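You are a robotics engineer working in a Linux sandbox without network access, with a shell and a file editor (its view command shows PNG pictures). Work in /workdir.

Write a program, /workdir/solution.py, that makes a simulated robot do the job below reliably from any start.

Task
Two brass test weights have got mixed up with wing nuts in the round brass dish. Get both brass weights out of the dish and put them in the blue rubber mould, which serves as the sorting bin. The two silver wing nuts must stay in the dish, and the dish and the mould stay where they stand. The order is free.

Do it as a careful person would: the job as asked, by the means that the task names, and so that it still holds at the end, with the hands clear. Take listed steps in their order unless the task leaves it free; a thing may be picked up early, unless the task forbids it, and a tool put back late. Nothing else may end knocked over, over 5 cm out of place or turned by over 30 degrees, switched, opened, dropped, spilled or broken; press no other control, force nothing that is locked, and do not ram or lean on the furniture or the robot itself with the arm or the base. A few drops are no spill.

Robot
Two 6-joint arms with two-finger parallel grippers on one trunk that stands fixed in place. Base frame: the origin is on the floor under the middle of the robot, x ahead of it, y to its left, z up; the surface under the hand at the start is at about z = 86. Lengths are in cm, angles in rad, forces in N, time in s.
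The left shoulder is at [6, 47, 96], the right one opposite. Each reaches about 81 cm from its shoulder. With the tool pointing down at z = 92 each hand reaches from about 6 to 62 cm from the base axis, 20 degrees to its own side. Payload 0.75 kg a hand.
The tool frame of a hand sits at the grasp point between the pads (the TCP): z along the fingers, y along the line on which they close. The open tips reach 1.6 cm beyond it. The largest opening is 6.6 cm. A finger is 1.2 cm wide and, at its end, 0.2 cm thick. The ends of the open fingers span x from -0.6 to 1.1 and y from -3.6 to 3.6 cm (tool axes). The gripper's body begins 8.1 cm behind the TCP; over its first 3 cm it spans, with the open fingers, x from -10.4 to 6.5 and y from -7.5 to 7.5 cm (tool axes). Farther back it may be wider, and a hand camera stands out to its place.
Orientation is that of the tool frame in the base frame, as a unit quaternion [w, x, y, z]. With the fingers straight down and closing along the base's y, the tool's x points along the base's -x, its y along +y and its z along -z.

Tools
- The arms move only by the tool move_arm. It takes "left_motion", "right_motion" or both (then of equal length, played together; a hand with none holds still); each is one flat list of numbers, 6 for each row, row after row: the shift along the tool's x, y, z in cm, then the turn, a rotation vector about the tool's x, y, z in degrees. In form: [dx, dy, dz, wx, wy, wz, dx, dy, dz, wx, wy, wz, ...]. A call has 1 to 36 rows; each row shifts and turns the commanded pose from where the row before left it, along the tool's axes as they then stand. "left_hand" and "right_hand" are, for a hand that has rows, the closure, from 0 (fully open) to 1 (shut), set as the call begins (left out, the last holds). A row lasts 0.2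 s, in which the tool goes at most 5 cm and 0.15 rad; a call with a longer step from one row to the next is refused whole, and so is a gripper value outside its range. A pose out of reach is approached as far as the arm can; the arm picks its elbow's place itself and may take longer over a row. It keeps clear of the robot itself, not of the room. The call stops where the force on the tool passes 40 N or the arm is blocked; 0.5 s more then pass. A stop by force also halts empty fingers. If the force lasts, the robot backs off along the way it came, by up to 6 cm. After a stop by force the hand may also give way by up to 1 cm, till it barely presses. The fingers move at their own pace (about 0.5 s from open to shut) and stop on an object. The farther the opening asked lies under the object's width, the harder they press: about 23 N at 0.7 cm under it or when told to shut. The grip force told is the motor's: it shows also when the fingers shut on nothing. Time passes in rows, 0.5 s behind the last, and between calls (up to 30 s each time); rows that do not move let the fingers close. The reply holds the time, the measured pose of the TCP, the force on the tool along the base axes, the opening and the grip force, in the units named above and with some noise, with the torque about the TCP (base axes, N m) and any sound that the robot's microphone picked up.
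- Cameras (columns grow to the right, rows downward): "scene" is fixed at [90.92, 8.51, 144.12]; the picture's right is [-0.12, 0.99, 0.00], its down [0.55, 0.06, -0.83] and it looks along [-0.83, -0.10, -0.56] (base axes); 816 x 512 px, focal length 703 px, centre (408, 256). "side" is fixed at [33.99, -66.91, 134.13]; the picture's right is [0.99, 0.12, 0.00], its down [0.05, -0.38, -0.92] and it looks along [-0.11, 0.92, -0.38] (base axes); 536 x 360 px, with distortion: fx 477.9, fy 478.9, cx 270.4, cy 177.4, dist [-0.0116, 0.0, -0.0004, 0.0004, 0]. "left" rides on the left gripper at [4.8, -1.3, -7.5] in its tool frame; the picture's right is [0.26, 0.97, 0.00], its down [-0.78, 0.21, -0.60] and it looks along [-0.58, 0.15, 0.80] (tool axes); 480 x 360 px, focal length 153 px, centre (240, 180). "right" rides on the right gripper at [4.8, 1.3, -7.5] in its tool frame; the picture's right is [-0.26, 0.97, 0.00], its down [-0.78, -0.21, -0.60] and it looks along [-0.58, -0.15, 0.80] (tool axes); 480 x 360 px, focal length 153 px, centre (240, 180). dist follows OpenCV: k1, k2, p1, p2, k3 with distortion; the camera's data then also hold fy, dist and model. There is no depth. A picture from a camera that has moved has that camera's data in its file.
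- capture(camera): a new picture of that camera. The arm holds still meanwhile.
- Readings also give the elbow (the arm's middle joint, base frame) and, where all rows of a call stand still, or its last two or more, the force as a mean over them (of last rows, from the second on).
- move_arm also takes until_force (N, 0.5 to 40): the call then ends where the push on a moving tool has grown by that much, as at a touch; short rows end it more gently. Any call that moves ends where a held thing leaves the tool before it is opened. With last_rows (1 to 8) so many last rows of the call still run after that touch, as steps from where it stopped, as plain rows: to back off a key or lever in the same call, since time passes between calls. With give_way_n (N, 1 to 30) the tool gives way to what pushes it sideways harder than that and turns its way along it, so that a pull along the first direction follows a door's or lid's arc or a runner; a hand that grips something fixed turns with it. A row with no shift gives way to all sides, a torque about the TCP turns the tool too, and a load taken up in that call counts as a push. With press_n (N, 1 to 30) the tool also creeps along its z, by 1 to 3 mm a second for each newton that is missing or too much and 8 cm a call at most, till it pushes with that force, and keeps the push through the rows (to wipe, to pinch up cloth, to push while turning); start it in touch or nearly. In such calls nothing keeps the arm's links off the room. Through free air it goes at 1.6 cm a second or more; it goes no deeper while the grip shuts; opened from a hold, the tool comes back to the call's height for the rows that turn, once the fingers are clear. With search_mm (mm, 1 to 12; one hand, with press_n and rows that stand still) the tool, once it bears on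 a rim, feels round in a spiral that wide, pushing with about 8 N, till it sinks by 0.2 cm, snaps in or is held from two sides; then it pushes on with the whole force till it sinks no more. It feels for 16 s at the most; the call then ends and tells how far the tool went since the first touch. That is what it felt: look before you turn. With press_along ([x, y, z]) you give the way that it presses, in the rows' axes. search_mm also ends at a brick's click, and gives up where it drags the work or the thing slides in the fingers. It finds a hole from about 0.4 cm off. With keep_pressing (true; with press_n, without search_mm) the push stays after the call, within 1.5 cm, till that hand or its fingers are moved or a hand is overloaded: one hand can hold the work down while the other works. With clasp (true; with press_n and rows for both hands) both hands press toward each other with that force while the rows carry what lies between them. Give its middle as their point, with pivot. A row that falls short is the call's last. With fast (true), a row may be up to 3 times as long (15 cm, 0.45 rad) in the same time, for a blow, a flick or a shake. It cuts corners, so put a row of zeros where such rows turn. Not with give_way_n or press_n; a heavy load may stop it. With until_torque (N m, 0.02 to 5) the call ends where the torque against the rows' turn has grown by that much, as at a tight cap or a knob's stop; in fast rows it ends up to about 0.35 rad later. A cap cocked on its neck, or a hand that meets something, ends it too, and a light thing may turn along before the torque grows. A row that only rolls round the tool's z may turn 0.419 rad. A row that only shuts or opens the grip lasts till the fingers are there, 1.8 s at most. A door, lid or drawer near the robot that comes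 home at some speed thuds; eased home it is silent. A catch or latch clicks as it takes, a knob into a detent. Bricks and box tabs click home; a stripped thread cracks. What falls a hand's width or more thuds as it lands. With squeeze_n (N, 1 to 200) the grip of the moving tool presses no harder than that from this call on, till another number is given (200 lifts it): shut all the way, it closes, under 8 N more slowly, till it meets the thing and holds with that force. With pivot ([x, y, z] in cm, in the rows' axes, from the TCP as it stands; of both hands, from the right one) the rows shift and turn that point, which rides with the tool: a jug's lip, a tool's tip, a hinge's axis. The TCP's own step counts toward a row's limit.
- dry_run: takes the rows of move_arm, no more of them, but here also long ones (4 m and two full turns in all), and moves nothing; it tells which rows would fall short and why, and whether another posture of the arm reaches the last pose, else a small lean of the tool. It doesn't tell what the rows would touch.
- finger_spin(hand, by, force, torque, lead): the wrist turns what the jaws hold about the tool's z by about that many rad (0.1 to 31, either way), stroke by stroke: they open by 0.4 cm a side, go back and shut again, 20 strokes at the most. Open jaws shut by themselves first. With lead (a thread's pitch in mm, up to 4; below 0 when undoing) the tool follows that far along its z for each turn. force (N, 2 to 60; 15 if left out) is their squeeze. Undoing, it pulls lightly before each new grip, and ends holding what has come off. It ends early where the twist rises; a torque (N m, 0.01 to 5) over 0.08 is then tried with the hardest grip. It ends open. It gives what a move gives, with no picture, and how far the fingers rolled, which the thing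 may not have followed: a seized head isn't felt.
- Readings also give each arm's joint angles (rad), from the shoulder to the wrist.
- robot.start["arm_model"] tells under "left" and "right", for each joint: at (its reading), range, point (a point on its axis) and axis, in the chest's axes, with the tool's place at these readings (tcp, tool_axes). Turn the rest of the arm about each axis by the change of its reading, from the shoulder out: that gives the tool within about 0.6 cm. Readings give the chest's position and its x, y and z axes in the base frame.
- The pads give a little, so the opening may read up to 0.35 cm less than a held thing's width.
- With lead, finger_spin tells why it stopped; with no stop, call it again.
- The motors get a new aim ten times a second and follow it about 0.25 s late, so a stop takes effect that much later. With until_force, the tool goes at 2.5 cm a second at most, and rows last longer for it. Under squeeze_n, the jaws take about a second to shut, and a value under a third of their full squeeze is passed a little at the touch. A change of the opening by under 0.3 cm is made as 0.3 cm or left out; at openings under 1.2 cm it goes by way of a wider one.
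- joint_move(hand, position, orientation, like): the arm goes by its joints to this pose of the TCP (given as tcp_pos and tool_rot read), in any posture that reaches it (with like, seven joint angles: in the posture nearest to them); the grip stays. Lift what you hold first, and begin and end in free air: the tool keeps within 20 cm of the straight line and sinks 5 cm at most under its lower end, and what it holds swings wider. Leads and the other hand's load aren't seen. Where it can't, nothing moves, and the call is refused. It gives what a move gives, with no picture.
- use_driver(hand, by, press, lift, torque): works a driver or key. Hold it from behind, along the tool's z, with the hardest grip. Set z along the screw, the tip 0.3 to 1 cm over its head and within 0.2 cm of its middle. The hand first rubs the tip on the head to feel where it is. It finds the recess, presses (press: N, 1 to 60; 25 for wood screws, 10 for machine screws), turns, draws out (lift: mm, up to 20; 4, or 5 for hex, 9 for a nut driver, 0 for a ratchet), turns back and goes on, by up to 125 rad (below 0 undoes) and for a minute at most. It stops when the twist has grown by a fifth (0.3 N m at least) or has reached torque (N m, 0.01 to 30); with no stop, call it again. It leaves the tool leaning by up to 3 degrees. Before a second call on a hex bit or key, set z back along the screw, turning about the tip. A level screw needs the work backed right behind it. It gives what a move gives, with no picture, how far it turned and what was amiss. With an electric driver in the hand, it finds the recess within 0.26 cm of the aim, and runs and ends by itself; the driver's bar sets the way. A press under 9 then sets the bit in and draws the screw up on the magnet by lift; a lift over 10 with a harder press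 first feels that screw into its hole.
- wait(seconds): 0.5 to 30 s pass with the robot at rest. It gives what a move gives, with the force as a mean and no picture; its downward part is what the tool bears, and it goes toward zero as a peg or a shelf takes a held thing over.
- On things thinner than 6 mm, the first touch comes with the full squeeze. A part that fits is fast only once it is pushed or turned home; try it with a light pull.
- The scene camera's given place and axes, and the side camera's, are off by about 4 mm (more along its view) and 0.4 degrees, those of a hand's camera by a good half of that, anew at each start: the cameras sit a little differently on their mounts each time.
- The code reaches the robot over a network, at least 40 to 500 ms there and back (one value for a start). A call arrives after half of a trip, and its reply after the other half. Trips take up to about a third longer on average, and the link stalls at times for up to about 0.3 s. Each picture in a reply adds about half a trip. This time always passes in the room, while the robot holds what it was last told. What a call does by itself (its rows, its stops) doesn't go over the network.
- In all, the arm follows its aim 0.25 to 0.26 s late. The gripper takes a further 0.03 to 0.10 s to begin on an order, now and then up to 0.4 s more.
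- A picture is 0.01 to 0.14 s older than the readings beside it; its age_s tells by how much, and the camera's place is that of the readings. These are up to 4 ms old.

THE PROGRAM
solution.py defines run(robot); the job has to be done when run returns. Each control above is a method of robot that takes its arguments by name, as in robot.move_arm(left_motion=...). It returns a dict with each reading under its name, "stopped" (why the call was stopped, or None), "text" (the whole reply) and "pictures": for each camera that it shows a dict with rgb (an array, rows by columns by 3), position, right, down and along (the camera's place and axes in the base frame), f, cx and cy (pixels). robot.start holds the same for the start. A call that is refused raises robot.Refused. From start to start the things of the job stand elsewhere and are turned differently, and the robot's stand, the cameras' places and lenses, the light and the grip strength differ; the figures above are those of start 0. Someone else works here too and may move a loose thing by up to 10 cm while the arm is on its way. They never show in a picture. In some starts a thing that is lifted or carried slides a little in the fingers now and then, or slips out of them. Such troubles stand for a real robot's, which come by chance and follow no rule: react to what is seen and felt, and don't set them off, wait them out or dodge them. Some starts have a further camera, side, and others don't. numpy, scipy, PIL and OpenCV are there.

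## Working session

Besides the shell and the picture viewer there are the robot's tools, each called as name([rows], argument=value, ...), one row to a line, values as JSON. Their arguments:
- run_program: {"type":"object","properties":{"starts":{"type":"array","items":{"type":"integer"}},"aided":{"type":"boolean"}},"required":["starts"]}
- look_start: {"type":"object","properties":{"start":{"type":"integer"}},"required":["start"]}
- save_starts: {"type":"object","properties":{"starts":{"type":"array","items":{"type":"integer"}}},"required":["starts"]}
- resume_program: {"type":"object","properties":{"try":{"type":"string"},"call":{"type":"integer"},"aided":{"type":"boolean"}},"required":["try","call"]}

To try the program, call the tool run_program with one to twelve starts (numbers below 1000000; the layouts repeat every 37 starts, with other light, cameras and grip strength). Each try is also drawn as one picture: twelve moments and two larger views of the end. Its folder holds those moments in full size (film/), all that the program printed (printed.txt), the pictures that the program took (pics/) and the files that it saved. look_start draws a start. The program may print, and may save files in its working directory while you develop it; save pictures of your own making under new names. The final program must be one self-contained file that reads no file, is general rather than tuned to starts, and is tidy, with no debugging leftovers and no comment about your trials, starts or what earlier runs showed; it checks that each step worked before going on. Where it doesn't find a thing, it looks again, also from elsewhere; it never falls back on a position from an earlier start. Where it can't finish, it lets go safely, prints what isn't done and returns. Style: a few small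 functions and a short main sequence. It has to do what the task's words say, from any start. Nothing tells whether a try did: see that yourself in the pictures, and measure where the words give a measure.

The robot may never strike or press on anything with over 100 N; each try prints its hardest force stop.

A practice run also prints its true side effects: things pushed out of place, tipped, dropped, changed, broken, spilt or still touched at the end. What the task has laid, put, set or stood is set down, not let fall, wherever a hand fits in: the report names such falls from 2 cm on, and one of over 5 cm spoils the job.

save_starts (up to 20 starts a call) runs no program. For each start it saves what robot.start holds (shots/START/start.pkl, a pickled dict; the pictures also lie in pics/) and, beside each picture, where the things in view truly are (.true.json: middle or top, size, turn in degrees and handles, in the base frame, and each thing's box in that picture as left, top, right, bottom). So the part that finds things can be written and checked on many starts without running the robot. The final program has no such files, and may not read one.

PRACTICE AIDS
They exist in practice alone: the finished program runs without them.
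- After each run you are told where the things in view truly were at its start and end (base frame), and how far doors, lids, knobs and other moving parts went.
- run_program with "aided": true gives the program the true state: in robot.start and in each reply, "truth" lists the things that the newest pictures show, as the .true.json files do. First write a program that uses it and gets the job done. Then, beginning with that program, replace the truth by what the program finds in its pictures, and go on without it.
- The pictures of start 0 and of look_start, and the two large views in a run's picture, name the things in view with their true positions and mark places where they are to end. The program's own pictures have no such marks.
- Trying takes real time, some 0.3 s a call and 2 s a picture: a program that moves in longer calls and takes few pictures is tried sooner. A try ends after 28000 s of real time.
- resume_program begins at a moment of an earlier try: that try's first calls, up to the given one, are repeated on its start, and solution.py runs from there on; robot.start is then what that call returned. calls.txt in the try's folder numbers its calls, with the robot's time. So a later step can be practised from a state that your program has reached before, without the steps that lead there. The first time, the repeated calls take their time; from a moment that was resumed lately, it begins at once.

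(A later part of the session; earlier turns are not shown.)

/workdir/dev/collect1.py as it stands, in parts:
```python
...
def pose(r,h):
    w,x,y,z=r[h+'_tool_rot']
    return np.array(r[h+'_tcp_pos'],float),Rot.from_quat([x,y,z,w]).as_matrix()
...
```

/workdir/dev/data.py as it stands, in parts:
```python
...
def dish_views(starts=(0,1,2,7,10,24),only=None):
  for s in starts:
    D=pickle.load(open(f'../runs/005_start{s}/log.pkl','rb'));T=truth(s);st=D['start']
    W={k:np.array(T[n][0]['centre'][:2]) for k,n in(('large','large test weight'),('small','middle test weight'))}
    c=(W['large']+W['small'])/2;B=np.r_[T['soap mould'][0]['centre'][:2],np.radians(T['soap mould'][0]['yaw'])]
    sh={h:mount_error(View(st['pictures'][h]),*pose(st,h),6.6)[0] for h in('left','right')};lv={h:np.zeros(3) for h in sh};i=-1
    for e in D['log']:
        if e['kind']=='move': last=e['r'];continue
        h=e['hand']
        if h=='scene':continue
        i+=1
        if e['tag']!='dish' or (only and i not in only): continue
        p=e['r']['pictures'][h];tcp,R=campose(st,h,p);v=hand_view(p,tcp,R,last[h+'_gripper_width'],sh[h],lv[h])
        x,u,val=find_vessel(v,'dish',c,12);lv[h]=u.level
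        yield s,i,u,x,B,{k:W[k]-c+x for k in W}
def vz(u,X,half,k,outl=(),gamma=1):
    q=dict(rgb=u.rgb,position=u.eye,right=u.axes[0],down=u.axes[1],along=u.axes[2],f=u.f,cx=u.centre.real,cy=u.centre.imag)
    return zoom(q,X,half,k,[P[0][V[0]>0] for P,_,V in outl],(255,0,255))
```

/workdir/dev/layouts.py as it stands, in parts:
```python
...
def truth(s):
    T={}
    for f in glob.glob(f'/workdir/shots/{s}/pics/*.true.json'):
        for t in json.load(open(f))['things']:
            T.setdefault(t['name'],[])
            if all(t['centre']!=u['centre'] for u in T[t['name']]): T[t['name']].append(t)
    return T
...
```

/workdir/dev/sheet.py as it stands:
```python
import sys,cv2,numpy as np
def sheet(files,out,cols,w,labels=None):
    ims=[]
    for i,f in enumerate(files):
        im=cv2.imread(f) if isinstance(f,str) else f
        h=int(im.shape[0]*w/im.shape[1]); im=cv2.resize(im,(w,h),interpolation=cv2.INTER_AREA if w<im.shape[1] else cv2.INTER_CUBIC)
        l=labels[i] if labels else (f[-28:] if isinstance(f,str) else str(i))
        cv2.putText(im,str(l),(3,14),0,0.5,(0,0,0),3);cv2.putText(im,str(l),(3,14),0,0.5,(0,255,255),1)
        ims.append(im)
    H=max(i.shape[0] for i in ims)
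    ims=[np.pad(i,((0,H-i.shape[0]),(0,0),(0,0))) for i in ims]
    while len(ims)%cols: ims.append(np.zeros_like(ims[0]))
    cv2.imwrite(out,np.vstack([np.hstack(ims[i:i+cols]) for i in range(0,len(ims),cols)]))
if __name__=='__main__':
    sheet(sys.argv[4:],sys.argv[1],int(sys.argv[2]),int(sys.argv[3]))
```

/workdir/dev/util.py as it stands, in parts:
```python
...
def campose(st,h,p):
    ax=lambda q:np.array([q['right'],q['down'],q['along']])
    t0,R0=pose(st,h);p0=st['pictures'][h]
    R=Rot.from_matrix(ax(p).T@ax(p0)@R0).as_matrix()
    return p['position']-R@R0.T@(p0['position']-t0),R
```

View /workdir/dev/a.png

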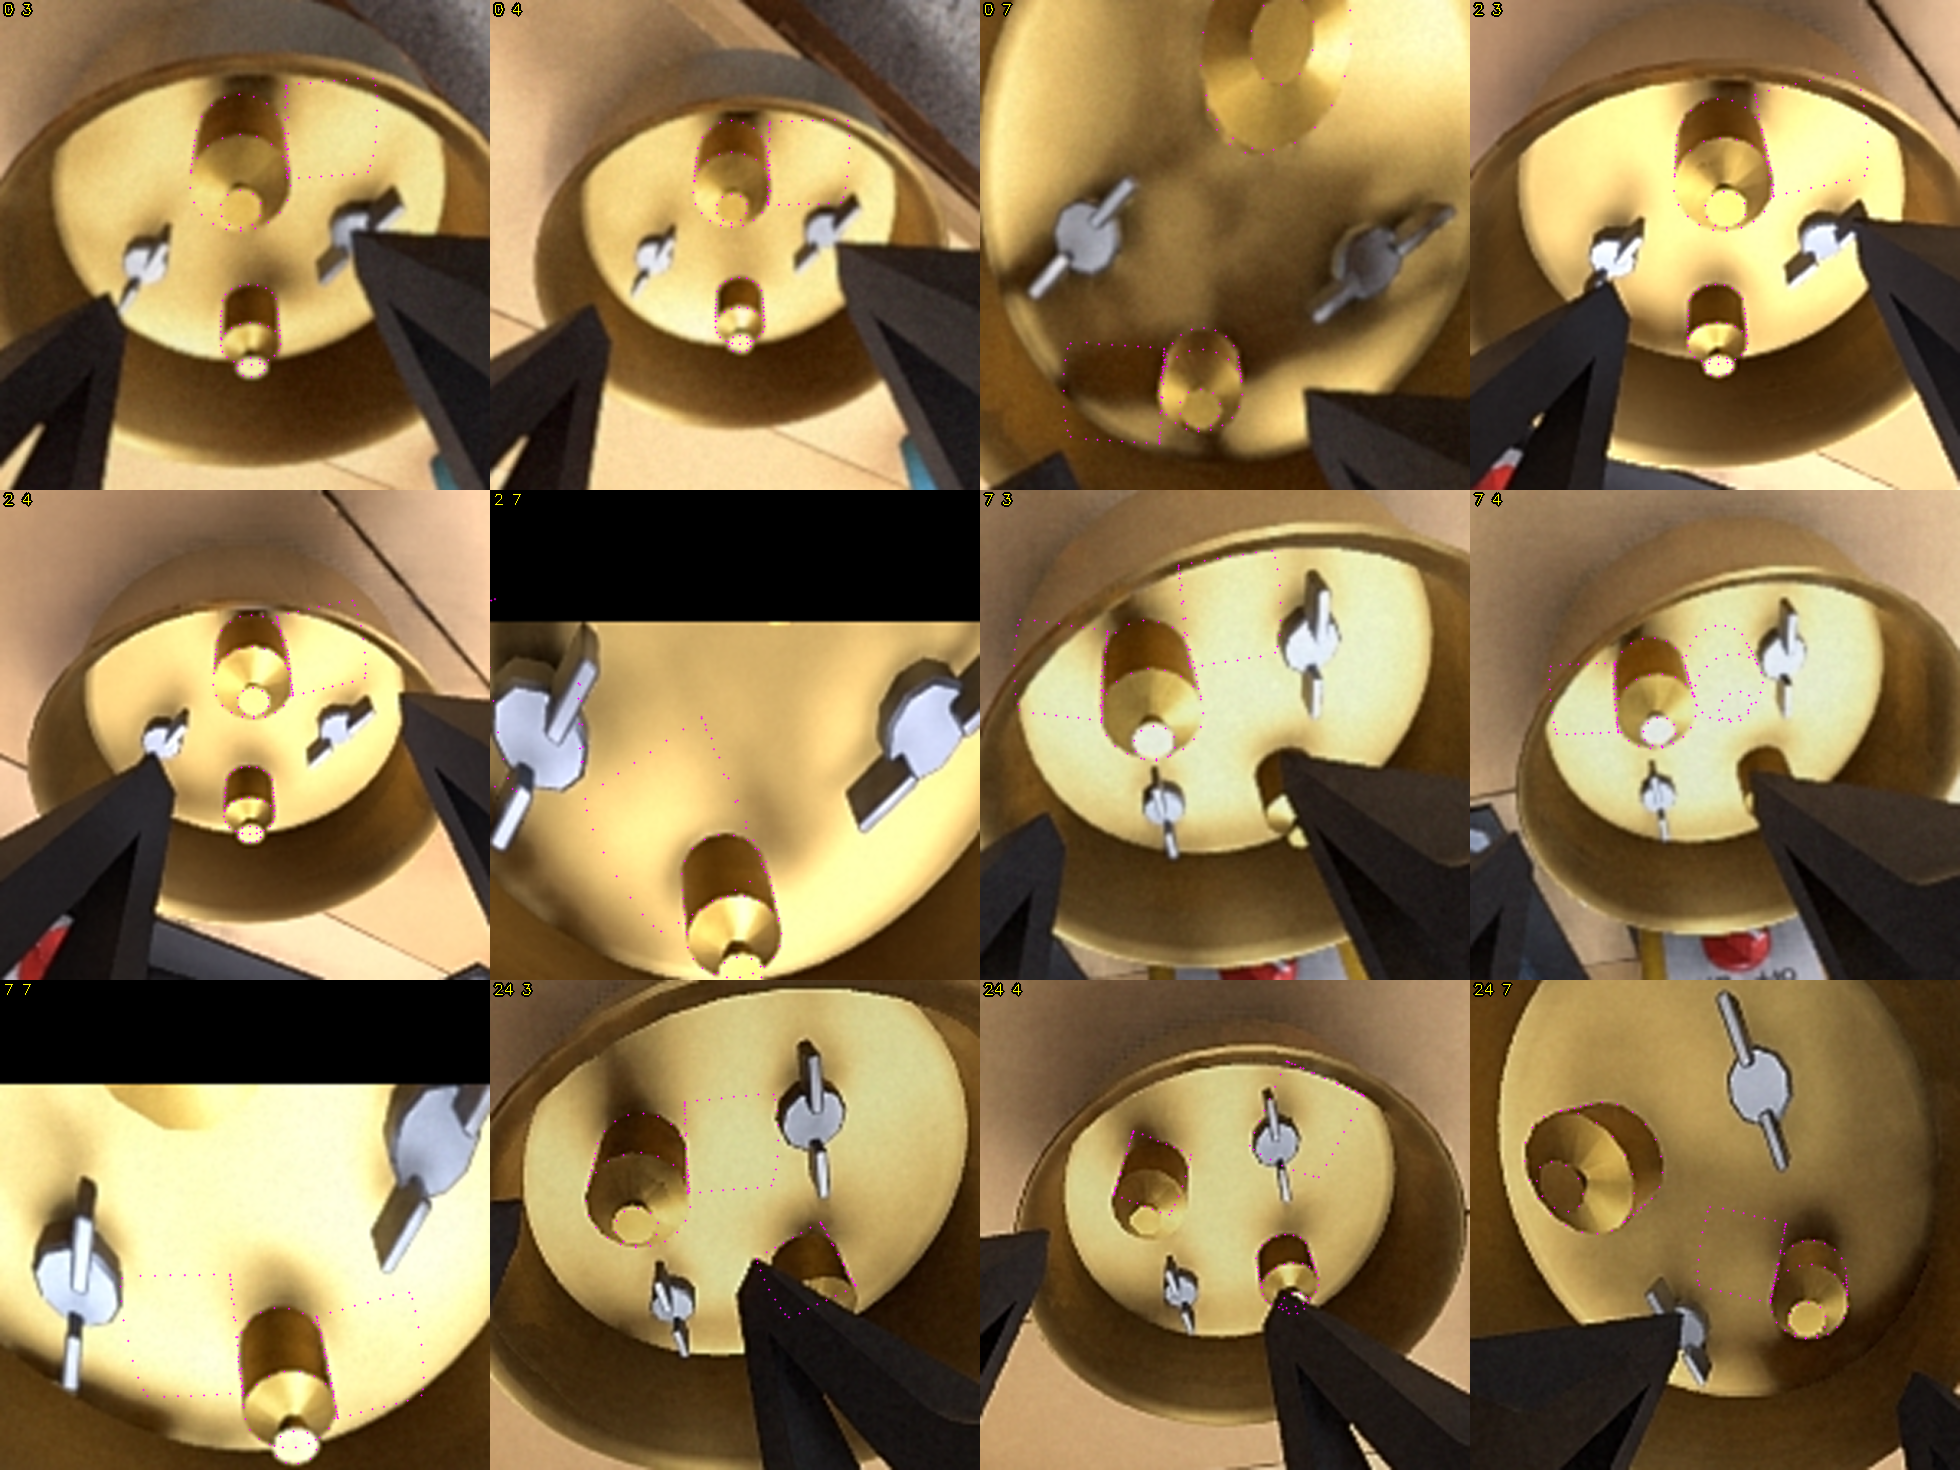

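```bash
cd /workdir/dev; cat > perc.py <<'E'
import copy
from dataclasses import dataclass

import cv2
import numpy as np
from scipy.spatial.transform import Rotation

BENCH = 86.0
UP = np.array([0.0, 0.0, 1.0])
BLURS = (5.0, 3.0, 1.5, 0.6)
SIZES = {"large": (1.3, 2.5, 3.6), "small": (1.1, 2.1, 3.2)}
FINGER = np.array([(1.6, -0.05, 0.85, 0.0, 0.2), (-3.4, -1.9, 1.95, 0.45, 2.3), (-5.3, -2.7, 2.8, 0.65, 2.55), (-6.4, -2.5, 2.6, 0.7, 2.6)])

def unit(v):
    return v / (np.linalg.norm(v, axis=-1, keepdims=True) + 1e-9)

def dot(a, b):
    return (a * b).sum(-1)

def vec(x, y, z):
    return np.stack(np.broadcast_arrays(x, y, z), -1).astype(float)

def heading(angle):
    return vec(np.cos(angle), np.sin(angle), 0)

def ring(count):
    return np.linspace(0, 2 * np.pi, count, endpoint=False)

def grid(*values):
    return np.stack(np.meshgrid(*values, indexing="ij"), -1).reshape(-1, len(values)).astype(float)

def pairs(a, b):
    return np.c_[np.repeat(a, len(b), 0), np.tile(b.reshape(len(b), -1), (len(a), 1))]

def disc(middle, radius, step):
    offsets = grid(*[np.arange(-radius, radius + step, step)] * 2)
    return middle[:2] + offsets[np.linalg.norm(offsets, axis=1) <= radius]

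def at_height(points, eye, z):
    return points + (eye - points) * ((z - points[..., 2]) / (eye - points)[..., 2])[..., None]

def join(*parts):
    points, steps = zip(*[np.broadcast_arrays(p, s * np.asarray(shown)[..., None]) for p, s, shown in parts])
    return np.concatenate(points, -2), np.concatenate(steps, -2)

def tilt_of(level):
    return Rotation.from_rotvec(vec(level[..., 1], level[..., 2], 0)).as_matrix()

def finger_points(width, depths):
    x0, x1, inner, outer = (np.interp(-depths, -FINGER[:, 0], FINGER[:, i]) for i in range(1, 5))
    one = np.stack([vec(x, width / 2 + y, depths) for x in (x0, x1) for y in (inner, outer)])
    return np.stack([one, one * [1, -1, 1]])

class Vessel:
    def __init__(self, pose):
        self.pose, self.middle = pose, vec(*pose[:2], self.floor)

    def local(self, points):
        turn = self.pose[2:].sum()
        return np.stack([dot(points - self.middle, heading(turn + t)) for t in (0, np.pi / 2)], -1)

    def outside(self, points):
        beyond = abs(self.local(points)) - self.half + self.corner
        return np.linalg.norm(np.maximum(beyond, 0), axis=-1) + np.minimum(beyond.max(-1), 0) - self.corner

    def contour(self, z, inset=0.0):
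        out = heading(ring(40) + 0.01)
        flat = np.sign(out) * vec(*self.half - self.corner, 0) + (self.corner - inset) * out
        return Rotation.from_rotvec(self.pose[2:].sum() * UP).apply(flat) + vec(*self.pose[:2], z)

class Dish(Vessel):
    name, colour, half, corner, wall, floor, rim = "dish", "brass", np.array([6.8, 6.8]), 6.8, 0.15, 86.4, 91.6
    turns = np.zeros((1, 0))

    @classmethod
    def outline(cls, poses, eye):
        out = heading(ring(48))
        around = np.cross(UP, out)
        middle = vec(poses[:, :1], poses[:, 1:2], cls.rim)
        floor = middle + 6.35 * out + (cls.floor - cls.rim) * UP
        return join((middle + cls.corner * out, around, True),
                    (floor, around, np.linalg.norm(at_height(floor, eye, cls.rim) - middle, axis=-1) < 6.7))

class Mould(Vessel):
    name, colour, half, corner, wall, floor, rim = "mould", "blue", np.array([6.5, 3.75]), 1.0, 0.5, 86.5, 91.0
    turns = ring(20) / 2

    @classmethod
    def outline(cls, poses, eye):
        long, short = heading(poses[:, 2:]), heading(poses[:, 2:] + np.pi / 2)
        middle = vec(poses[:, :1], poses[:, 1:2], BENCH)
        parts = []
        for out, along, (reach, length) in ((short, long, cls.half[::-1]), (long, short, cls.half)):
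            for side in (out, -out):
                foot = middle + reach * side + np.arange(1 - length, length - 0.9)[:, None] * along
                top = foot + (cls.rim - BENCH) * UP
                parts += [(top, along, True), (top - cls.wall * side, along, True), (foot, along, dot(side, eye - foot) > 0)]
        return join(*parts)

@dataclass
class Weight:
    size: str
    middle: np.ndarray
    axis: np.ndarray
    score: float = 0.0

    def points(self):
        radius, body, height = SIZES[self.size]
        out = heading(ring(12))
        shape = np.r_[radius * out, radius * out + body * UP, 0.5 * out + height * UP] - body / 2 * UP
        return self.middle + Rotation.align_vectors(self.axis, UP)[0].apply(shape)

def weight_outline(poses, eye, size):
    radius, body, height = SIZES[size]
    axis = unit(poses[:, None, 3:])
    foot = poses[:, None, :3] - body / 2 * axis
    across = unit(np.cross(axis, eye - foot))
    near = np.cross(across, axis)
    eye_out, eye_up = dot(near, eye - foot), dot(axis, eye - foot)
    cos, sin = np.cos(ring(20)), np.sin(ring(20))
    out = cos[:, None] * near + sin[:, None] * across
    around = np.cross(axis, out) * np.pi / 10
    side_shown, top_shown = cos * eye_out > radius, eye_up > body - 0.8 * eye_out
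    cone_shown = 0.55 * cos * eye_out + eye_up > body
    parts = [(foot + radius * out, radius * around, side_shown | (eye_up < 0)),
             (foot + radius * out + body * axis, radius * around, side_shown | cone_shown),
             (foot + 0.5 * out + height * axis, 0.5 * around, top_shown & ((cos > 0) | (eye_up > height)))]
    for (r0, h0), (r1, h1), count in (((radius, 0), (radius, body), 6), ((radius, body), (0.5, body + 0.45), 3)):
        cosine = np.clip((r0 + (r1 - r0) / (h1 - h0) * (eye_up - h0)) / (eye_out + 1e-6), -1, 1)[..., None]
        for side in (across, -across):
            limb = cosine * near + np.sqrt(1 - cosine ** 2) * side
            step = ((r1 - r0) * limb + (h1 - h0) * axis) / count
            parts.append((foot + r0 * limb + h0 * axis + (np.arange(count)[:, None] + 0.5) * step, step, abs(cosine[..., 0]) < 0.8))
    return join(*parts)

class View:
    def __init__(self, picture):
        self.rgb, self.f = picture["rgb"], picture["f"]
        self.centre = complex(picture["cx"] - 0.5, picture["cy"] - 0.5)
        if "dist" in picture:
            lens = np.array([[self.f, 0, picture["cx"]], [0, picture["fy"], picture["cy"]], [0, 0, 1]])
            ideal = np.array([lens[0], [0, self.f, picture["cy"]], lens[2]])
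            self.rgb = cv2.undistort(self.rgb, lens, np.array(picture["dist"], float), None, ideal)
        self.eye = np.array(picture["position"], float)
        self.axes = np.array([picture["right"], picture["down"], picture["along"]], float)
        self.tcp, self.level, self.slack = self.eye, np.zeros(3), np.array([0.4, 0.007, 0.007])
        light = cv2.GaussianBlur(np.log(self.rgb.astype(np.float32) + 25), (0, 0), 0.8)
        slope = (cv2.Sobel(light, -1, 1, 0) + 1j * cv2.Sobel(light, -1, 0, 1)) / 8
        size = np.sqrt((abs(slope) ** 2).sum(-1))
        field = (slope ** 2).sum(-1) / (size + 1e-4) / (cv2.GaussianBlur(size, (0, 0), 3) + 0.02)
        self.field = np.dstack([field.real, field.imag]).astype(np.float32)
        self.clear, self.edges = np.ones(size.shape, np.float32), {}
        smooth = cv2.GaussianBlur(self.rgb, (0, 0), 1).astype(np.float32) / 255
        self.hsv = cv2.cvtColor(smooth, cv2.COLOR_RGB2HSV)
        hue, sat, val = self.hsv.transpose(2, 0, 1)
        self.masks = {"blue": (abs(hue - 200) < 17) & (sat > 0.35) & (val > 0.15),
                      "brass": (abs(hue - 42) < 16) & (sat > 0.5) & (val > 0.1),
                      "silver": (smooth[..., 2] > 0.8 * smooth[..., 0]) & (smooth[..., 0] < 0.97)}

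    def shadow(self, points):
        pixels = self.project(points.reshape(-1, 3))
        corners = np.clip(np.c_[pixels.real, pixels.imag], -3000, 3000).round().astype(np.int32)
        return cv2.fillConvexPoly(np.zeros_like(self.clear), cv2.convexHull(corners), 1) > 0

    def without(self, mask, margin=2):
        view = copy.copy(self)
        view.clear = self.clear * (1 - cv2.dilate(np.float32(mask), np.ones((2 * margin + 1,) * 2)))
        view.edges = {}
        return view

    def levelled(self, level):
        turn = tilt_of(level) @ tilt_of(self.level).T
        view = copy.copy(self)
        view.level, view.tcp = level, self.tcp + (level - self.level)[..., :1] * UP
        view.eye = view.tcp + turn @ (self.eye - self.tcp)
        view.axes = self.axes @ np.swapaxes(turn, -1, -2)
        if level.ndim > 1:
            view.eye = view.eye[:, None]
        return view

    def project(self, points):
        local = (points - self.eye) @ np.swapaxes(self.axes, -1, -2)
        return self.centre + self.f * (local[..., 0] + 1j * local[..., 1]) / np.maximum(local[..., 2], 1e-3)

    def sample(self, image, pixels):
        flat = pixels.reshape(len(pixels), -1)
        x, y = (np.clip(part, -9, 9999).astype(np.float32) for part in (flat.real, flat.imag))
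        return cv2.remap(np.float32(image), x, y, cv2.INTER_LINEAR).reshape(pixels.shape + image.shape[2:])

    def share(self, colour, points):
        pixels = self.project(points)
        clear = self.sample(self.clear, pixels)
        return dot(self.sample(self.masks[colour], pixels), clear) / np.maximum(clear.sum(-1), 0.3 * clear.shape[-1])

    def trace(self, outline):
        points, steps = outline
        pixels = self.project(points)
        along = self.project(points + 0.01 * steps) - pixels
        return pixels, 1j * np.exp(1j * np.angle(along)), np.minimum(100 * abs(along), 8)

    def edge(self, pixels, normals, blur):
        if blur not in self.edges:
            self.edges[blur] = cv2.GaussianBlur(self.field * self.clear[..., None], (0, 0), blur) * (1 + blur ** 2 / 2) ** 0.5
        field, doubled = self.sample(self.edges[blur], pixels), normals ** 2
        return field[..., 0] * doubled.real + field[..., 1] * doubled.imag

    def match(self, outline, blur, least):
        pixels, normals, lengths = self.trace(outline)
        seen = lengths * self.sample(self.clear, pixels)
        total = dot(np.minimum(self.edge(pixels, normals, blur), 1.2), seen)
        return total / np.maximum(seen.sum(-1), least * lengths.sum(-1) + 1)

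def align(view, outline, guesses, spread, widths, least):
    def trace(states):
        seen = view.levelled(states[:, :3])
        return seen.trace(outline(states[:, 3:], seen.eye))

    first = np.c_[np.tile(view.level, (len(guesses), 1)), guesses]
    states, stiffness = first.copy(), 1 / np.square(spread)
    for width in widths:
        pixels, normals, lengths = trace(states)
        offsets = np.linspace(-2, 2, 21) * width
        strength = view.edge(pixels[..., None] + offsets * normals[..., None], normals[..., None], 0.6 if width < 4 else 1.5)
        pull = np.maximum(strength, 0) ** 3 * np.exp(-0.5 * (offsets / width) ** 2)
        shift = dot(pull, offsets) / (pull.sum(-1) + 1e-9)
        trust = lengths / 5 * np.minimum(pull.max(-1), 0.5) / (width ** 2 + 2 * shift ** 2)
        slopes = np.stack([((trace(states + step)[0] - pixels) / normals).real * 1e4
                           for step in 1e-4 * np.eye(len(spread))], 1)
        normal = slopes * trust[:, None] @ slopes.transpose(0, 2, 1) + np.diag(stiffness)
        push = dot(slopes, (trust * shift)[:, None]) - stiffness * (states - first)
        states += np.linalg.solve(normal, push[..., None])[..., 0]
    seen = view.levelled(states[:, :3])
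    scores = seen.match(outline(states[:, 3:], seen.eye), 0.6, least)
    return states[scores.argmax()], scores.max()

def peaks(view, outline, places, blur, apart, least):
    values = np.concatenate([view.match(outline(part, view.eye), blur, least) for part in np.array_split(places, len(places) // 1000 + 1)])
    found = []
    while len(found) < 16 and np.isfinite(values.max()):
        found.append(places[values.argmax()])
        values[np.linalg.norm(places - found[-1], axis=1) < apart] = -np.inf
    return np.array(found)

def find_vessel(view, kind, near, reach):
    places = disc(near, reach, 0.6)
    mouth = disc(np.zeros(2), kind.half[1], kind.half[1] / 3)
    places = places[view.share(kind.colour, vec(*(places[:, None] + mouth).transpose(2, 0, 1), kind.rim)) > 0.25]
    if not len(places):
        return None, view, 0
    guesses = peaks(view, kind.outline, pairs(places, kind.turns), 5.0, 1.0, 0.4)
    spread = np.r_[view.slack, [2.0, 2.0, 0.2][:guesses.shape[1]]]
    state, score = align(view, kind.outline, guesses, spread, (6, 5, 4, 3, 3, 2, 2, 1.5, 1.5, 1, 1, 1), 0.4)
    return kind(state[3:]), view.levelled(state[:3]), score

def best_weight(view, places, floor, size, lying):
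    radius, body, _ = SIZES[size]
    middles = vec(*places.T, floor + (radius if lying else body / 2))
    middles = middles[view.sample(view.clear, view.project(middles)) > 0]
    if not len(middles): return Weight(size, UP, UP, 0)
    outline = lambda poses, eye: weight_outline(poses, eye, size)
    guesses = peaks(view, outline, pairs(middles, heading(ring(18)) if lying else UP[None]), 1.5, 0.6, 0.8)
    spread = np.r_[[1e-4] * 3, 0.5, 0.5, 0.1, [0.2 if lying else 0.02] * 3]
    state, score = align(view, outline, guesses, spread, (2, 2, 1.5, 1.5, 1, 1, 1), 0.8)
    return Weight(size, state[3:6], unit(state[6:]), score)

def mount_error(view, tcp, rot, width):
    corners = finger_points(width, np.linspace(1.4, -2.0, 12))[:, ::2]
    ends = finger_points(width, FINGER[:1, 0])[:, ::2, 0]
    tips = ends[:, :1] + np.linspace(0.2, 0.8, 4)[:, None] * (ends[:, 1:] - ends[:, :1])
    lines = [*corners.reshape(4, -1, 3), *tips]
    def outline(shifts, eye):
        return join(*[(tcp + (line - shifts[:, None]) @ rot.T, rot @ (line[1] - line[0]), True) for line in lines])
    state, score = align(view, outline, grid(*[(-0.2, 0, 0.2)] * 3), np.r_[[1e-4] * 3, [0.3] * 3], (4, 3, 2, 2, 1.5, 1, 1, 1), 1)
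    return state[3:], score

def hand_view(picture, tcp, rot, width, shift, level):
    view = View(picture)
    view.eye, view.tcp, view.slack = view.eye + rot @ shift, tcp, np.array([0.5, 0.05, 0.05])
    for finger in finger_points(width, FINGER[:, 0]):
        view = view.without(view.shadow(tcp + finger @ rot.T), 3)
    return view.levelled(level)
E
sed -i "s/x,u,val=find_vessel(v,'dish',c,12)/x,u,val=find_vessel(v,Dish,c,12)/; s/W\[k\]-c+x for/W[k]-c+x.pose for/" data.py
cat > t7.py <<'E'
from data import *
np.set_printoptions(precision=2,suppress=True,linewidth=200)
ims=[]
for s,i,u,d,B,W in dish_views(only=(0,1,3,5,6,7)):
    inside=u.shadow(d.contour(d.rim,0.3));sil=u.masks['silver']&inside&(u.clear>0)
    v=u.without(~inside,1).without(sil,2)
    if i in(0,3,6): 
        q=copy.copy(u);q.rgb=u.rgb.copy();q.rgb[sil]=(255,0,0);ims.append(vz(q,d.middle,75,2))
    o=f'{s:2d} {i}'
    for n in range(3):
        ws=[best_weight(v,disc(d.pose,5.3,.4 if l else .25),d.floor,z,l) for z in SIZES for l in(False,True)]
        b=max(ws,key=lambda w:w.score)
        o+=f" | {b.size[0]}{'U' if b.axis[2]>.7 else 'L'} {np.linalg.norm(b.middle[:2]-W[b.size]):.1f} "+' '.join(f'{w.score:.2f}'[1:] for w in ws)
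        v=v.without(v.shadow(b.points()),2)
    print(o)
sheet(ims,'a.png',6,300)
E
time python3 t7.py
```

```text
 0 0 | lU 0.3 .79 .67 .71 .78 | sL 0.3 .55 .57 .71 .78 | lL 4.4 .28 .45 .32 .42
 0 1 | lU 0.3 .89 .57 .83 .82 | sU 0.3 .52 .57 .83 .82 | lL 4.0 .36 .49 .35 .42
 0 3 | lU 0.4 .80 .57 .76 .58 | sU 0.4 .37 .55 .76 .58 | sL 6.6 .35 .41 .32 .45
 0 5 | lU 0.3 .81 .50 .43 .48 | lL 4.0 .37 .50 .41 .48 | sL 2.3 .37 .45 .41 .48
 0 6 | lU 0.3 .82 .55 .55 .53 | lL 7.4 .49 .55 .55 .53 | sU 2.3 .35 .44 .49 .45
 0 7 | lU 0.4 .75 .64 .68 .60 | sU 0.3 .38 .64 .68 .60 | lL 5.8 .38 .58 .44 .52
 1 0 | lU 0.1 .81 .60 .68 .78 | sL 0.2 .63 .59 .68 .78 | sL 2.7 .36 .40 .36 .43
 1 1 | lU 0.1 .91 .56 .78 .74 | sU 0.1 .52 .56 .78 .74 | lL 6.7 .34 .42 .32 .40
 1 3 | lU 0.2 .93 .56 .81 .63 | sU 0.1 .35 .52 .81 .63 | sL 2.9 .28 .36 .32 .39
 1 5 | lU 0.2 .96 .52 .72 .55 | sU 0.3 .47 .52 .72 .55 | lL 7.1 .46 .54 .35 .50
 1 6 | lU 0.2 .81 .56 .73 .63 | sU 0.2 .61 .56 .73 .63 | lU 6.1 .61 .56 .48 .57
 1 7 | sU 0.2 .66 .56 .83 .74 | sL 3.4 .66 .54 .50 .74 | lU 0.1 .64 .39 .41 .48
 2 0 | lU 0.1 .00 .66 .85 .83 | sU 0.1 .71 .66 .85 .83 | lL 5.3 .33 .41 .33 .39
 2 1 | lU 0.1 .93 .57 .84 .78 | sU 0.0 .58 .57 .84 .78 | sL 6.7 .34 .41 .38 .42
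 2 3 | lU 0.1 .95 .61 .89 .68 | sU 0.1 .41 .49 .89 .68 | sL 6.7 .25 .36 .30 .37
 2 5 | sU 0.1 .61 .59 .93 .78 | sL 3.8 .38 .40 .40 .51 | sL 5.8 .33 .37 .28 .38
 2 6 | sU 0.2 .59 .57 .92 .74 | lL 4.7 .35 .43 .41 .42 | lL 5.1 .33 .47 .34 .36
 2 7 | sU 0.1 .50 .54 .98 .74 | lL 5.2 .32 .49 .29 .42 | lL 6.0 .27 .46 .29 .42
 7 0 | lU 0.2 .85 .63 .60 .64 | sL 0.0 .61 .63 .54 .64 | lL 6.0 .31 .40 .29 .38
 7 1 | sU 7.2 .50 .48 .60 .58 | sL 0.1 .39 .48 .56 .58 | sL 3.0 .22 .35 .20 .37
 7 3 | lU 0.1 .69 .52 .62 .55 | lL 5.0 .40 .52 .42 .50 | lL 2.9 .21 .39 .20 .36
 7 5 | sU 0.1 .65 .64 .97 .86 | lL 4.8 .27 .51 .38 .41 | sL 2.0 .22 .25 .27 .30
 7 6 | sU 0.0 .48 .61 .98 .74 | sL 6.1 .31 .37 .40 .47 | sL 5.2 .31 .35 .31 .35
 7 7 | sU 0.1 .45 .44 .01 .72 | sL 5.0 .35 .41 .42 .43 | sL 4.7 .29 .31 .28 .34
10 0 | lU 0.1 .07 .62 .73 .67 | sU 0.1 .51 .58 .60 .59 | lL 5.8 .32 .44 .33 .40
10 1 | sU 7.5 .32 .41 .46 .37 | lL 5.8 .28 .41 .35 .37 | sL 6.4 .18 .35 .18 .37
10 3 | sU 0.1 .49 .59 .90 .69 | lL 3.1 .40 .43 .33 .41 | sL 2.4 .35 .30 .33 .37
10 5 | sU 0.1 .45 .46 .87 .59 | sL 5.6 .25 .30 .18 .31 | lL 8.4 .18 .28 .11 .24
10 6 | sU 0.1 .42 .61 .80 .55 | sL 5.1 .29 .36 .24 .37 | lL 4.9 .22 .33 .21 .30
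10 7 | sU 0.1 .37 .56 .03 .59 | sL 5.2 .28 .39 .33 .41 | sL 3.3 .24 .31 .29 .37
24 0 | sU 0.1 .88 .68 .89 .57 | lU 0.2 .88 .68 .56 .57 | sL 6.6 .29 .42 .35 .45
24 1 | sU 0.2 .84 .58 .84 .72 | lU 0.2 .84 .58 .56 .60 | lL 2.0 .33 .46 .36 .43
24 3 | lU 0.3 .89 .62 .57 .62 | lL 6.3 .35 .42 .38 .38 | sL 2.3 .35 .42 .38 .49
24 5 | lU 0.1 .01 .71 .88 .60 | sU 0.2 .52 .53 .88 .59 | lL 6.8 .43 .49 .43 .47
24 6 | lU 0.1 .06 .66 .89 .64 | sU 0.3 .53 .52 .89 .64 | sL 2.4 .37 .48 .43 .50
24 7 | lU 0.1 .01 .62 .93 .61 | sU 0.3 .46 .49 .93 .61 | sL 3.4 .31 .45 .45 .48
real	0m37.770s
user	0m37.561s
sys	0m0.324s
```

View /workdir/dev/a.png

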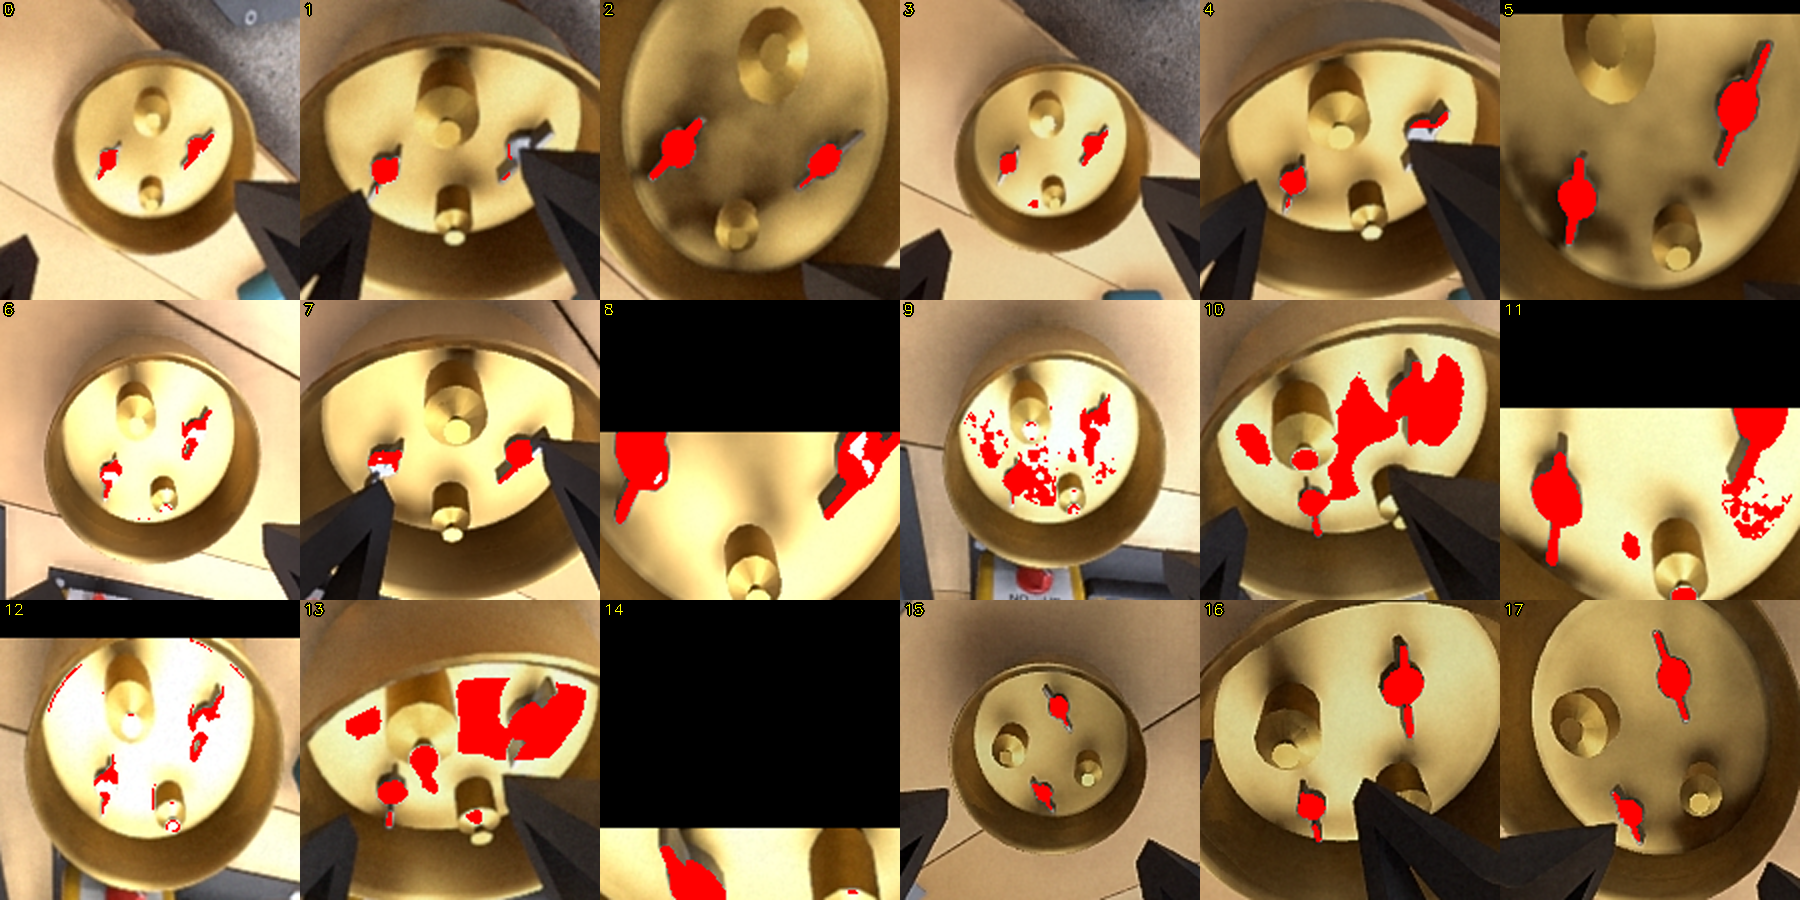

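```bash
cd /workdir/dev; cat > main.py <<'E'
"""Sort the two brass weights out of the dish into the blue mould.

Things are found by laying their outlines on the edges in the pictures. Each hand picture also
levels the arm's own pose against the dish or the mould. Lengths are in cm, angles in rad.
"""
import copy
from dataclasses import dataclass

import cv2
import numpy as np
from scipy.spatial.transform import Rotation
import pickle  # DBG
np.set_printoptions(precision=2, suppress=True, linewidth=200)  # DBG
LOG = []  # DBG

UP = np.array([0.0, 0.0, 1.0])
BENCH = 86.0
WORK_MIDDLE, WORK_RADIUS = np.array([48.0, 0.0]), 45.0
SIZES = {"large": (1.3, 2.5, 3.6), "small": (1.1, 2.1, 3.2)}  # radius, height of the body, whole height
NUT_TOP = 88.1

SHOULDERS = {"left": np.array([6.0, 47.0, 96.0]), "right": np.array([6.0, -47.0, 96.0])}
ARM_LENGTH, HAND_LENGTH, FULL_OPENING = 59.8, 20.0, 6.6
SAG = 2.5  # how far the soft joints leave the tool under its command after a rise
GRIP_POINT = np.array([0.25, 0.0, 0.9])
# Sections through a finger: tool z, least and greatest x, inner and outer face beyond the opening.
FINGER = np.array([(1.6, -0.05, 0.85, 0.0, 0.2), (-3.4, -1.9, 1.95, 0.45, 2.3),
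                   (-5.3, -2.7, 2.8, 0.65, 2.55), (-6.4, -2.5, 2.6, 0.7, 2.6)])
PITCHES = np.radians(np.arange(-30, 61, 5))
HOVER = 6.5
VESSEL_MATCH, WEIGHT_MATCH = 0.7, 0.55


class Setback(Exception):
    """A step did not work out, so the robot has to look and plan again."""


# ---------------------------------------------------------------- geometry

def unit(v):
    return v / (np.linalg.norm(v, axis=-1, keepdims=True) + 1e-9)


def dot(a, b):
    return (a * b).sum(-1)


def vec(x, y, z):
    return np.stack(np.broadcast_arrays(x, y, z), -1).astype(float)


def apart(a, b):
    return np.linalg.norm(a[..., :2] - b[..., :2], axis=-1)


def heading(angle):
    return vec(np.cos(angle), np.sin(angle), 0)


def ring(count):
    return np.linspace(0, 2 * np.pi, count, endpoint=False)


def grid(*values):
    return np.stack(np.meshgrid(*values, indexing="ij"), -1).reshape(-1, len(values)).astype(float)


def pairs(a, b):
    return np.c_[np.repeat(a, len(b), 0), np.tile(b.reshape(len(b), -1), (len(a), 1))]


def disc(middle, radius, step):
    offsets = grid(*[np.arange(-radius, radius + step, step)] * 2)
    return middle[:2] + offsets[np.linalg.norm(offsets, axis=1) <= radius]


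def at_height(points, eye, z):
    """Where the lines of sight from the eye to the points pass the height z."""
    return points + (eye - points) * ((z - points[..., 2]) / (eye - points)[..., 2])[..., None]


def tool_rotation(yaw, pitch):
    """Fingers down, closing level, with their tips swung out by pitch toward yaw."""
    return Rotation.from_euler("ZY", vec(yaw, np.pi - pitch, 0)[..., :2]).as_matrix()


def tilt_of(level):
    """A level is the error of a pose reading: height, tilt about x, tilt about y."""
    return Rotation.from_rotvec(vec(level[..., 1], level[..., 2], 0)).as_matrix()


# ---------------------------------------------------------------- shapes

def join(*parts):
    """An outline: points and the steps along it there, of no length where they are hidden."""
    points, steps = zip(*[np.broadcast_arrays(p, s * np.asarray(shown)[..., None]) for p, s, shown in parts])
    return np.concatenate(points, -2), np.concatenate(steps, -2)


def finger_points(width, depths):
    x0, x1, inner, outer = (np.interp(-depths, -FINGER[:, 0], FINGER[:, i]) for i in range(1, 5))
    one = np.stack([vec(x, width / 2 + y, depths) for x in (x0, x1) for y in (inner, outer)])
    return np.stack([one, one * [1, -1, 1]])


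HAND_BODY = np.r_[grid((-2, 2), np.linspace(-7.5, 7.5, 7), [-7.8]),
                  grid(np.linspace(-10.4, -4, 4), (-2.2, 2.2), [-8.5]),
                  grid([5.3], (-2.4, 0, 2.4), [-6.9]), grid([6.5], (-2.4, 0, 2.4), [-8.2])]


class Vessel:
    """An open container with a rounded rectangle for its plan; the pose is x, y and, unless round, a turn."""

    def __init__(self, pose):
        self.pose, self.middle = pose, vec(*pose[:2], self.floor)
        self.axes = heading(pose[2:].sum() + np.array([0, np.pi / 2]))

    def outside(self, points):
        beyond = abs((points[..., :2] - self.pose[:2]) @ self.axes[:, :2].T) - self.half + self.corner
        return np.linalg.norm(np.maximum(beyond, 0), axis=-1) + np.minimum(beyond.max(-1), 0) - self.corner

    def contour(self, z, inset=0.0):
        out = heading(ring(40) + 0.01)[:, :2]
        return (np.sign(out) * (self.half - self.corner) + (self.corner - inset) * out) @ self.axes + vec(*self.pose[:2], z)

    def hull(self):
        return np.r_[self.contour(BENCH), self.contour(self.rim)]


class Dish(Vessel):
    name, colour, turns = "dish", "brass", np.zeros((1, 0))
    half, corner, wall, floor, rim, floor_radius = np.array([6.8, 6.8]), 6.8, 0.15, 86.4, 91.6, 6.35

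    @classmethod
    def outline(cls, poses, eye):
        out = heading(ring(48))
        around = np.cross(UP, out)
        middle = vec(poses[:, :1], poses[:, 1:2], cls.rim)
        floor = middle + cls.floor_radius * out + (cls.floor - cls.rim) * UP
        return join((middle + cls.corner * out, around, True),
                    (floor, around, apart(at_height(floor, eye, cls.rim), middle) < cls.corner - cls.wall))


class Mould(Vessel):
    name, colour, turns = "mould", "blue", ring(20) / 2
    half, corner, wall, floor, rim = np.array([6.5, 3.75]), 1.0, 0.5, 86.5, 91.0

    @classmethod
    def outline(cls, poses, eye):
        long, short = heading(poses[:, 2:]), heading(poses[:, 2:] + np.pi / 2)
        middle = vec(poses[:, :1], poses[:, 1:2], BENCH)
        parts = []
        for out, along, (reach, length) in ((short, long, cls.half[::-1]), (long, short, cls.half)):
            for side in (out, -out):
                foot = middle + reach * side + np.arange(1 - length, length - 0.9)[:, None] * along
                top = foot + (cls.rim - BENCH) * UP
                parts += [(top, along, True), (top - cls.wall * side, along, True),
                          (foot, along, dot(side, eye - foot) > 0)]
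        return join(*parts)


@dataclass
class Weight:
    """A cylinder with a knob; middle is that of the cylinder and axis points to the knob."""
    size: str
    middle: np.ndarray
    axis: np.ndarray
    score: float = 0.0

    @property
    def upright(self):
        return self.axis[2] > 0.7

    def moved(self, shift, rot=np.eye(3)):
        return Weight(self.size, rot @ self.middle + shift, rot @ self.axis, self.score)

    def hull(self):
        radius, body, height = SIZES[self.size]
        out = heading(ring(12))
        shape = np.r_[radius * out, radius * out + body * UP, 0.5 * out + height * UP] - body / 2 * UP
        return self.middle + Rotation.align_vectors(self.axis, UP)[0].apply(shape)

    def outline(self, poses, eye):
        radius, body, height = SIZES[self.size]
        axis = unit(poses[:, None, 3:])
        foot = poses[:, None, :3] - body / 2 * axis
        across = unit(np.cross(axis, eye - foot))
        near = np.cross(across, axis)
        eye_out, eye_up = dot(near, eye - foot), dot(axis, eye - foot)
        cos, sin = np.cos(ring(20)), np.sin(ring(20))
        out = cos[:, None] * near + sin[:, None] * across
        around = np.cross(axis, out) * np.pi / 10
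        side_shown, cone_shown = cos * eye_out > radius, 0.55 * cos * eye_out + eye_up > body
        knob_shown = (eye_up > body - 0.8 * eye_out) & ((cos > 0) | (eye_up > height))
        parts = [(foot + radius * out, radius * around, side_shown | (eye_up < 0)),
                 (foot + radius * out + body * axis, radius * around, side_shown | cone_shown),
                 (foot + 0.5 * out + height * axis, 0.5 * around, knob_shown)]
        for start, rise, widening, count in ((0, body, 0, 6), (body, 0.45, 0.5 - radius, 3)):
            cosine = np.clip((radius + widening / rise * (eye_up - start)) / (eye_out + 1e-6), -1, 1)[..., None]
            for side in (across, -across):
                limb = cosine * near + np.sqrt(1 - cosine ** 2) * side
                step = (widening * limb + rise * axis) / count
                points = foot + radius * limb + start * axis + (np.arange(count)[:, None] + 0.5) * step
                parts.append((points, step, abs(cosine[..., 0]) < 0.8))
        return join(*parts)


# ---------------------------------------------------------------- seeing

class View:
    """A picture with its camera. Pixels are complex numbers, column + 1j * row."""

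    def __init__(self, picture):
        rgb, self.f = picture["rgb"], picture["f"]
        self.centre = complex(picture["cx"] - 0.5, picture["cy"] - 0.5)
        if "dist" in picture:
            lens = np.array([[self.f, 0, picture["cx"]], [0, picture["fy"], picture["cy"]], [0, 0, 1]])
            ideal = np.array([lens[0], [0, self.f, picture["cy"]], lens[2]])
            rgb = cv2.undistort(rgb, lens, np.array(picture["dist"], float), None, ideal)
        self.rgb = rgb  # DBG
        self.eye = np.array(picture["position"], float)
        self.axes = np.array([picture["right"], picture["down"], picture["along"]], float)
        self.pivot, self.level, self.slack = self.eye, np.zeros(3), np.array([0.4, 0.007, 0.007])
        self.light = cv2.GaussianBlur(np.log(rgb.astype(np.float32) + 25), (0, 0), 0.8)
        slope = (cv2.Sobel(self.light, -1, 1, 0) + 1j * cv2.Sobel(self.light, -1, 0, 1)) / 8
        size = np.linalg.norm(slope, axis=-1)
        field = (slope ** 2).sum(-1) / (size + 1e-4) / (cv2.GaussianBlur(size, (0, 0), 3) + 0.02)
        self.field = np.dstack([field.real, field.imag]).astype(np.float32)  # edges, by their doubled angle
        self.clear, self.blurred = np.ones(size.shape, np.float32), {}
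        smooth = cv2.GaussianBlur(rgb, (0, 0), 1).astype(np.float32) / 255
        hue, saturation, value = cv2.split(cv2.cvtColor(smooth, cv2.COLOR_RGB2HSV))
        red, _, blue = cv2.split(smooth)
        self.masks = {"blue": (abs(hue - 200) < 17) & (saturation > 0.35) & (value > 0.15),
                      "brass": (abs(hue - 42) < 16) & (saturation > 0.5) & (value > 0.1),
                      "silver": blue > np.where(red < 0.75, 0.78, 1.02) * red}

    def levelled(self, level):
        turn = tilt_of(level) @ tilt_of(self.level).T
        view = copy.copy(self)
        view.level, view.pivot = level, self.pivot + (level - self.level)[..., :1] * UP
        view.eye = view.pivot + turn @ (self.eye - self.pivot)
        view.axes = self.axes @ np.swapaxes(turn, -1, -2)
        if level.ndim > 1:
            view.eye = view.eye[:, None]
        return view

    def without(self, mask, margin=2):
        view = copy.copy(self)
        view.clear = self.clear * (1 - cv2.dilate(np.float32(mask), np.ones((2 * margin + 1,) * 2)))
        view.blurred = {}
        return view

    def project(self, points):
        local = (points - self.eye) @ np.swapaxes(self.axes, -1, -2)
        return self.centre + self.f * (local[..., 0] + 1j * local[..., 1]) / np.maximum(local[..., 2], 1e-3)

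    def cover(self, points):
        """The pixels that the convex hull of the points covers."""
        pixels = self.project(points.reshape(-1, 3))
        corners = np.clip(np.c_[pixels.real, pixels.imag], -3000, 3000).round().astype(np.int32)
        return cv2.fillConvexPoly(np.zeros_like(self.clear), cv2.convexHull(corners), 1) > 0

    def sample(self, image, pixels):
        flat = pixels.reshape(len(pixels), -1)
        x, y = (np.clip(part, -9, 9999).astype(np.float32) for part in (flat.real, flat.imag))
        return cv2.remap(np.float32(image), x, y, cv2.INTER_LINEAR).reshape(pixels.shape + image.shape[2:])

    def shows(self, mask, points):
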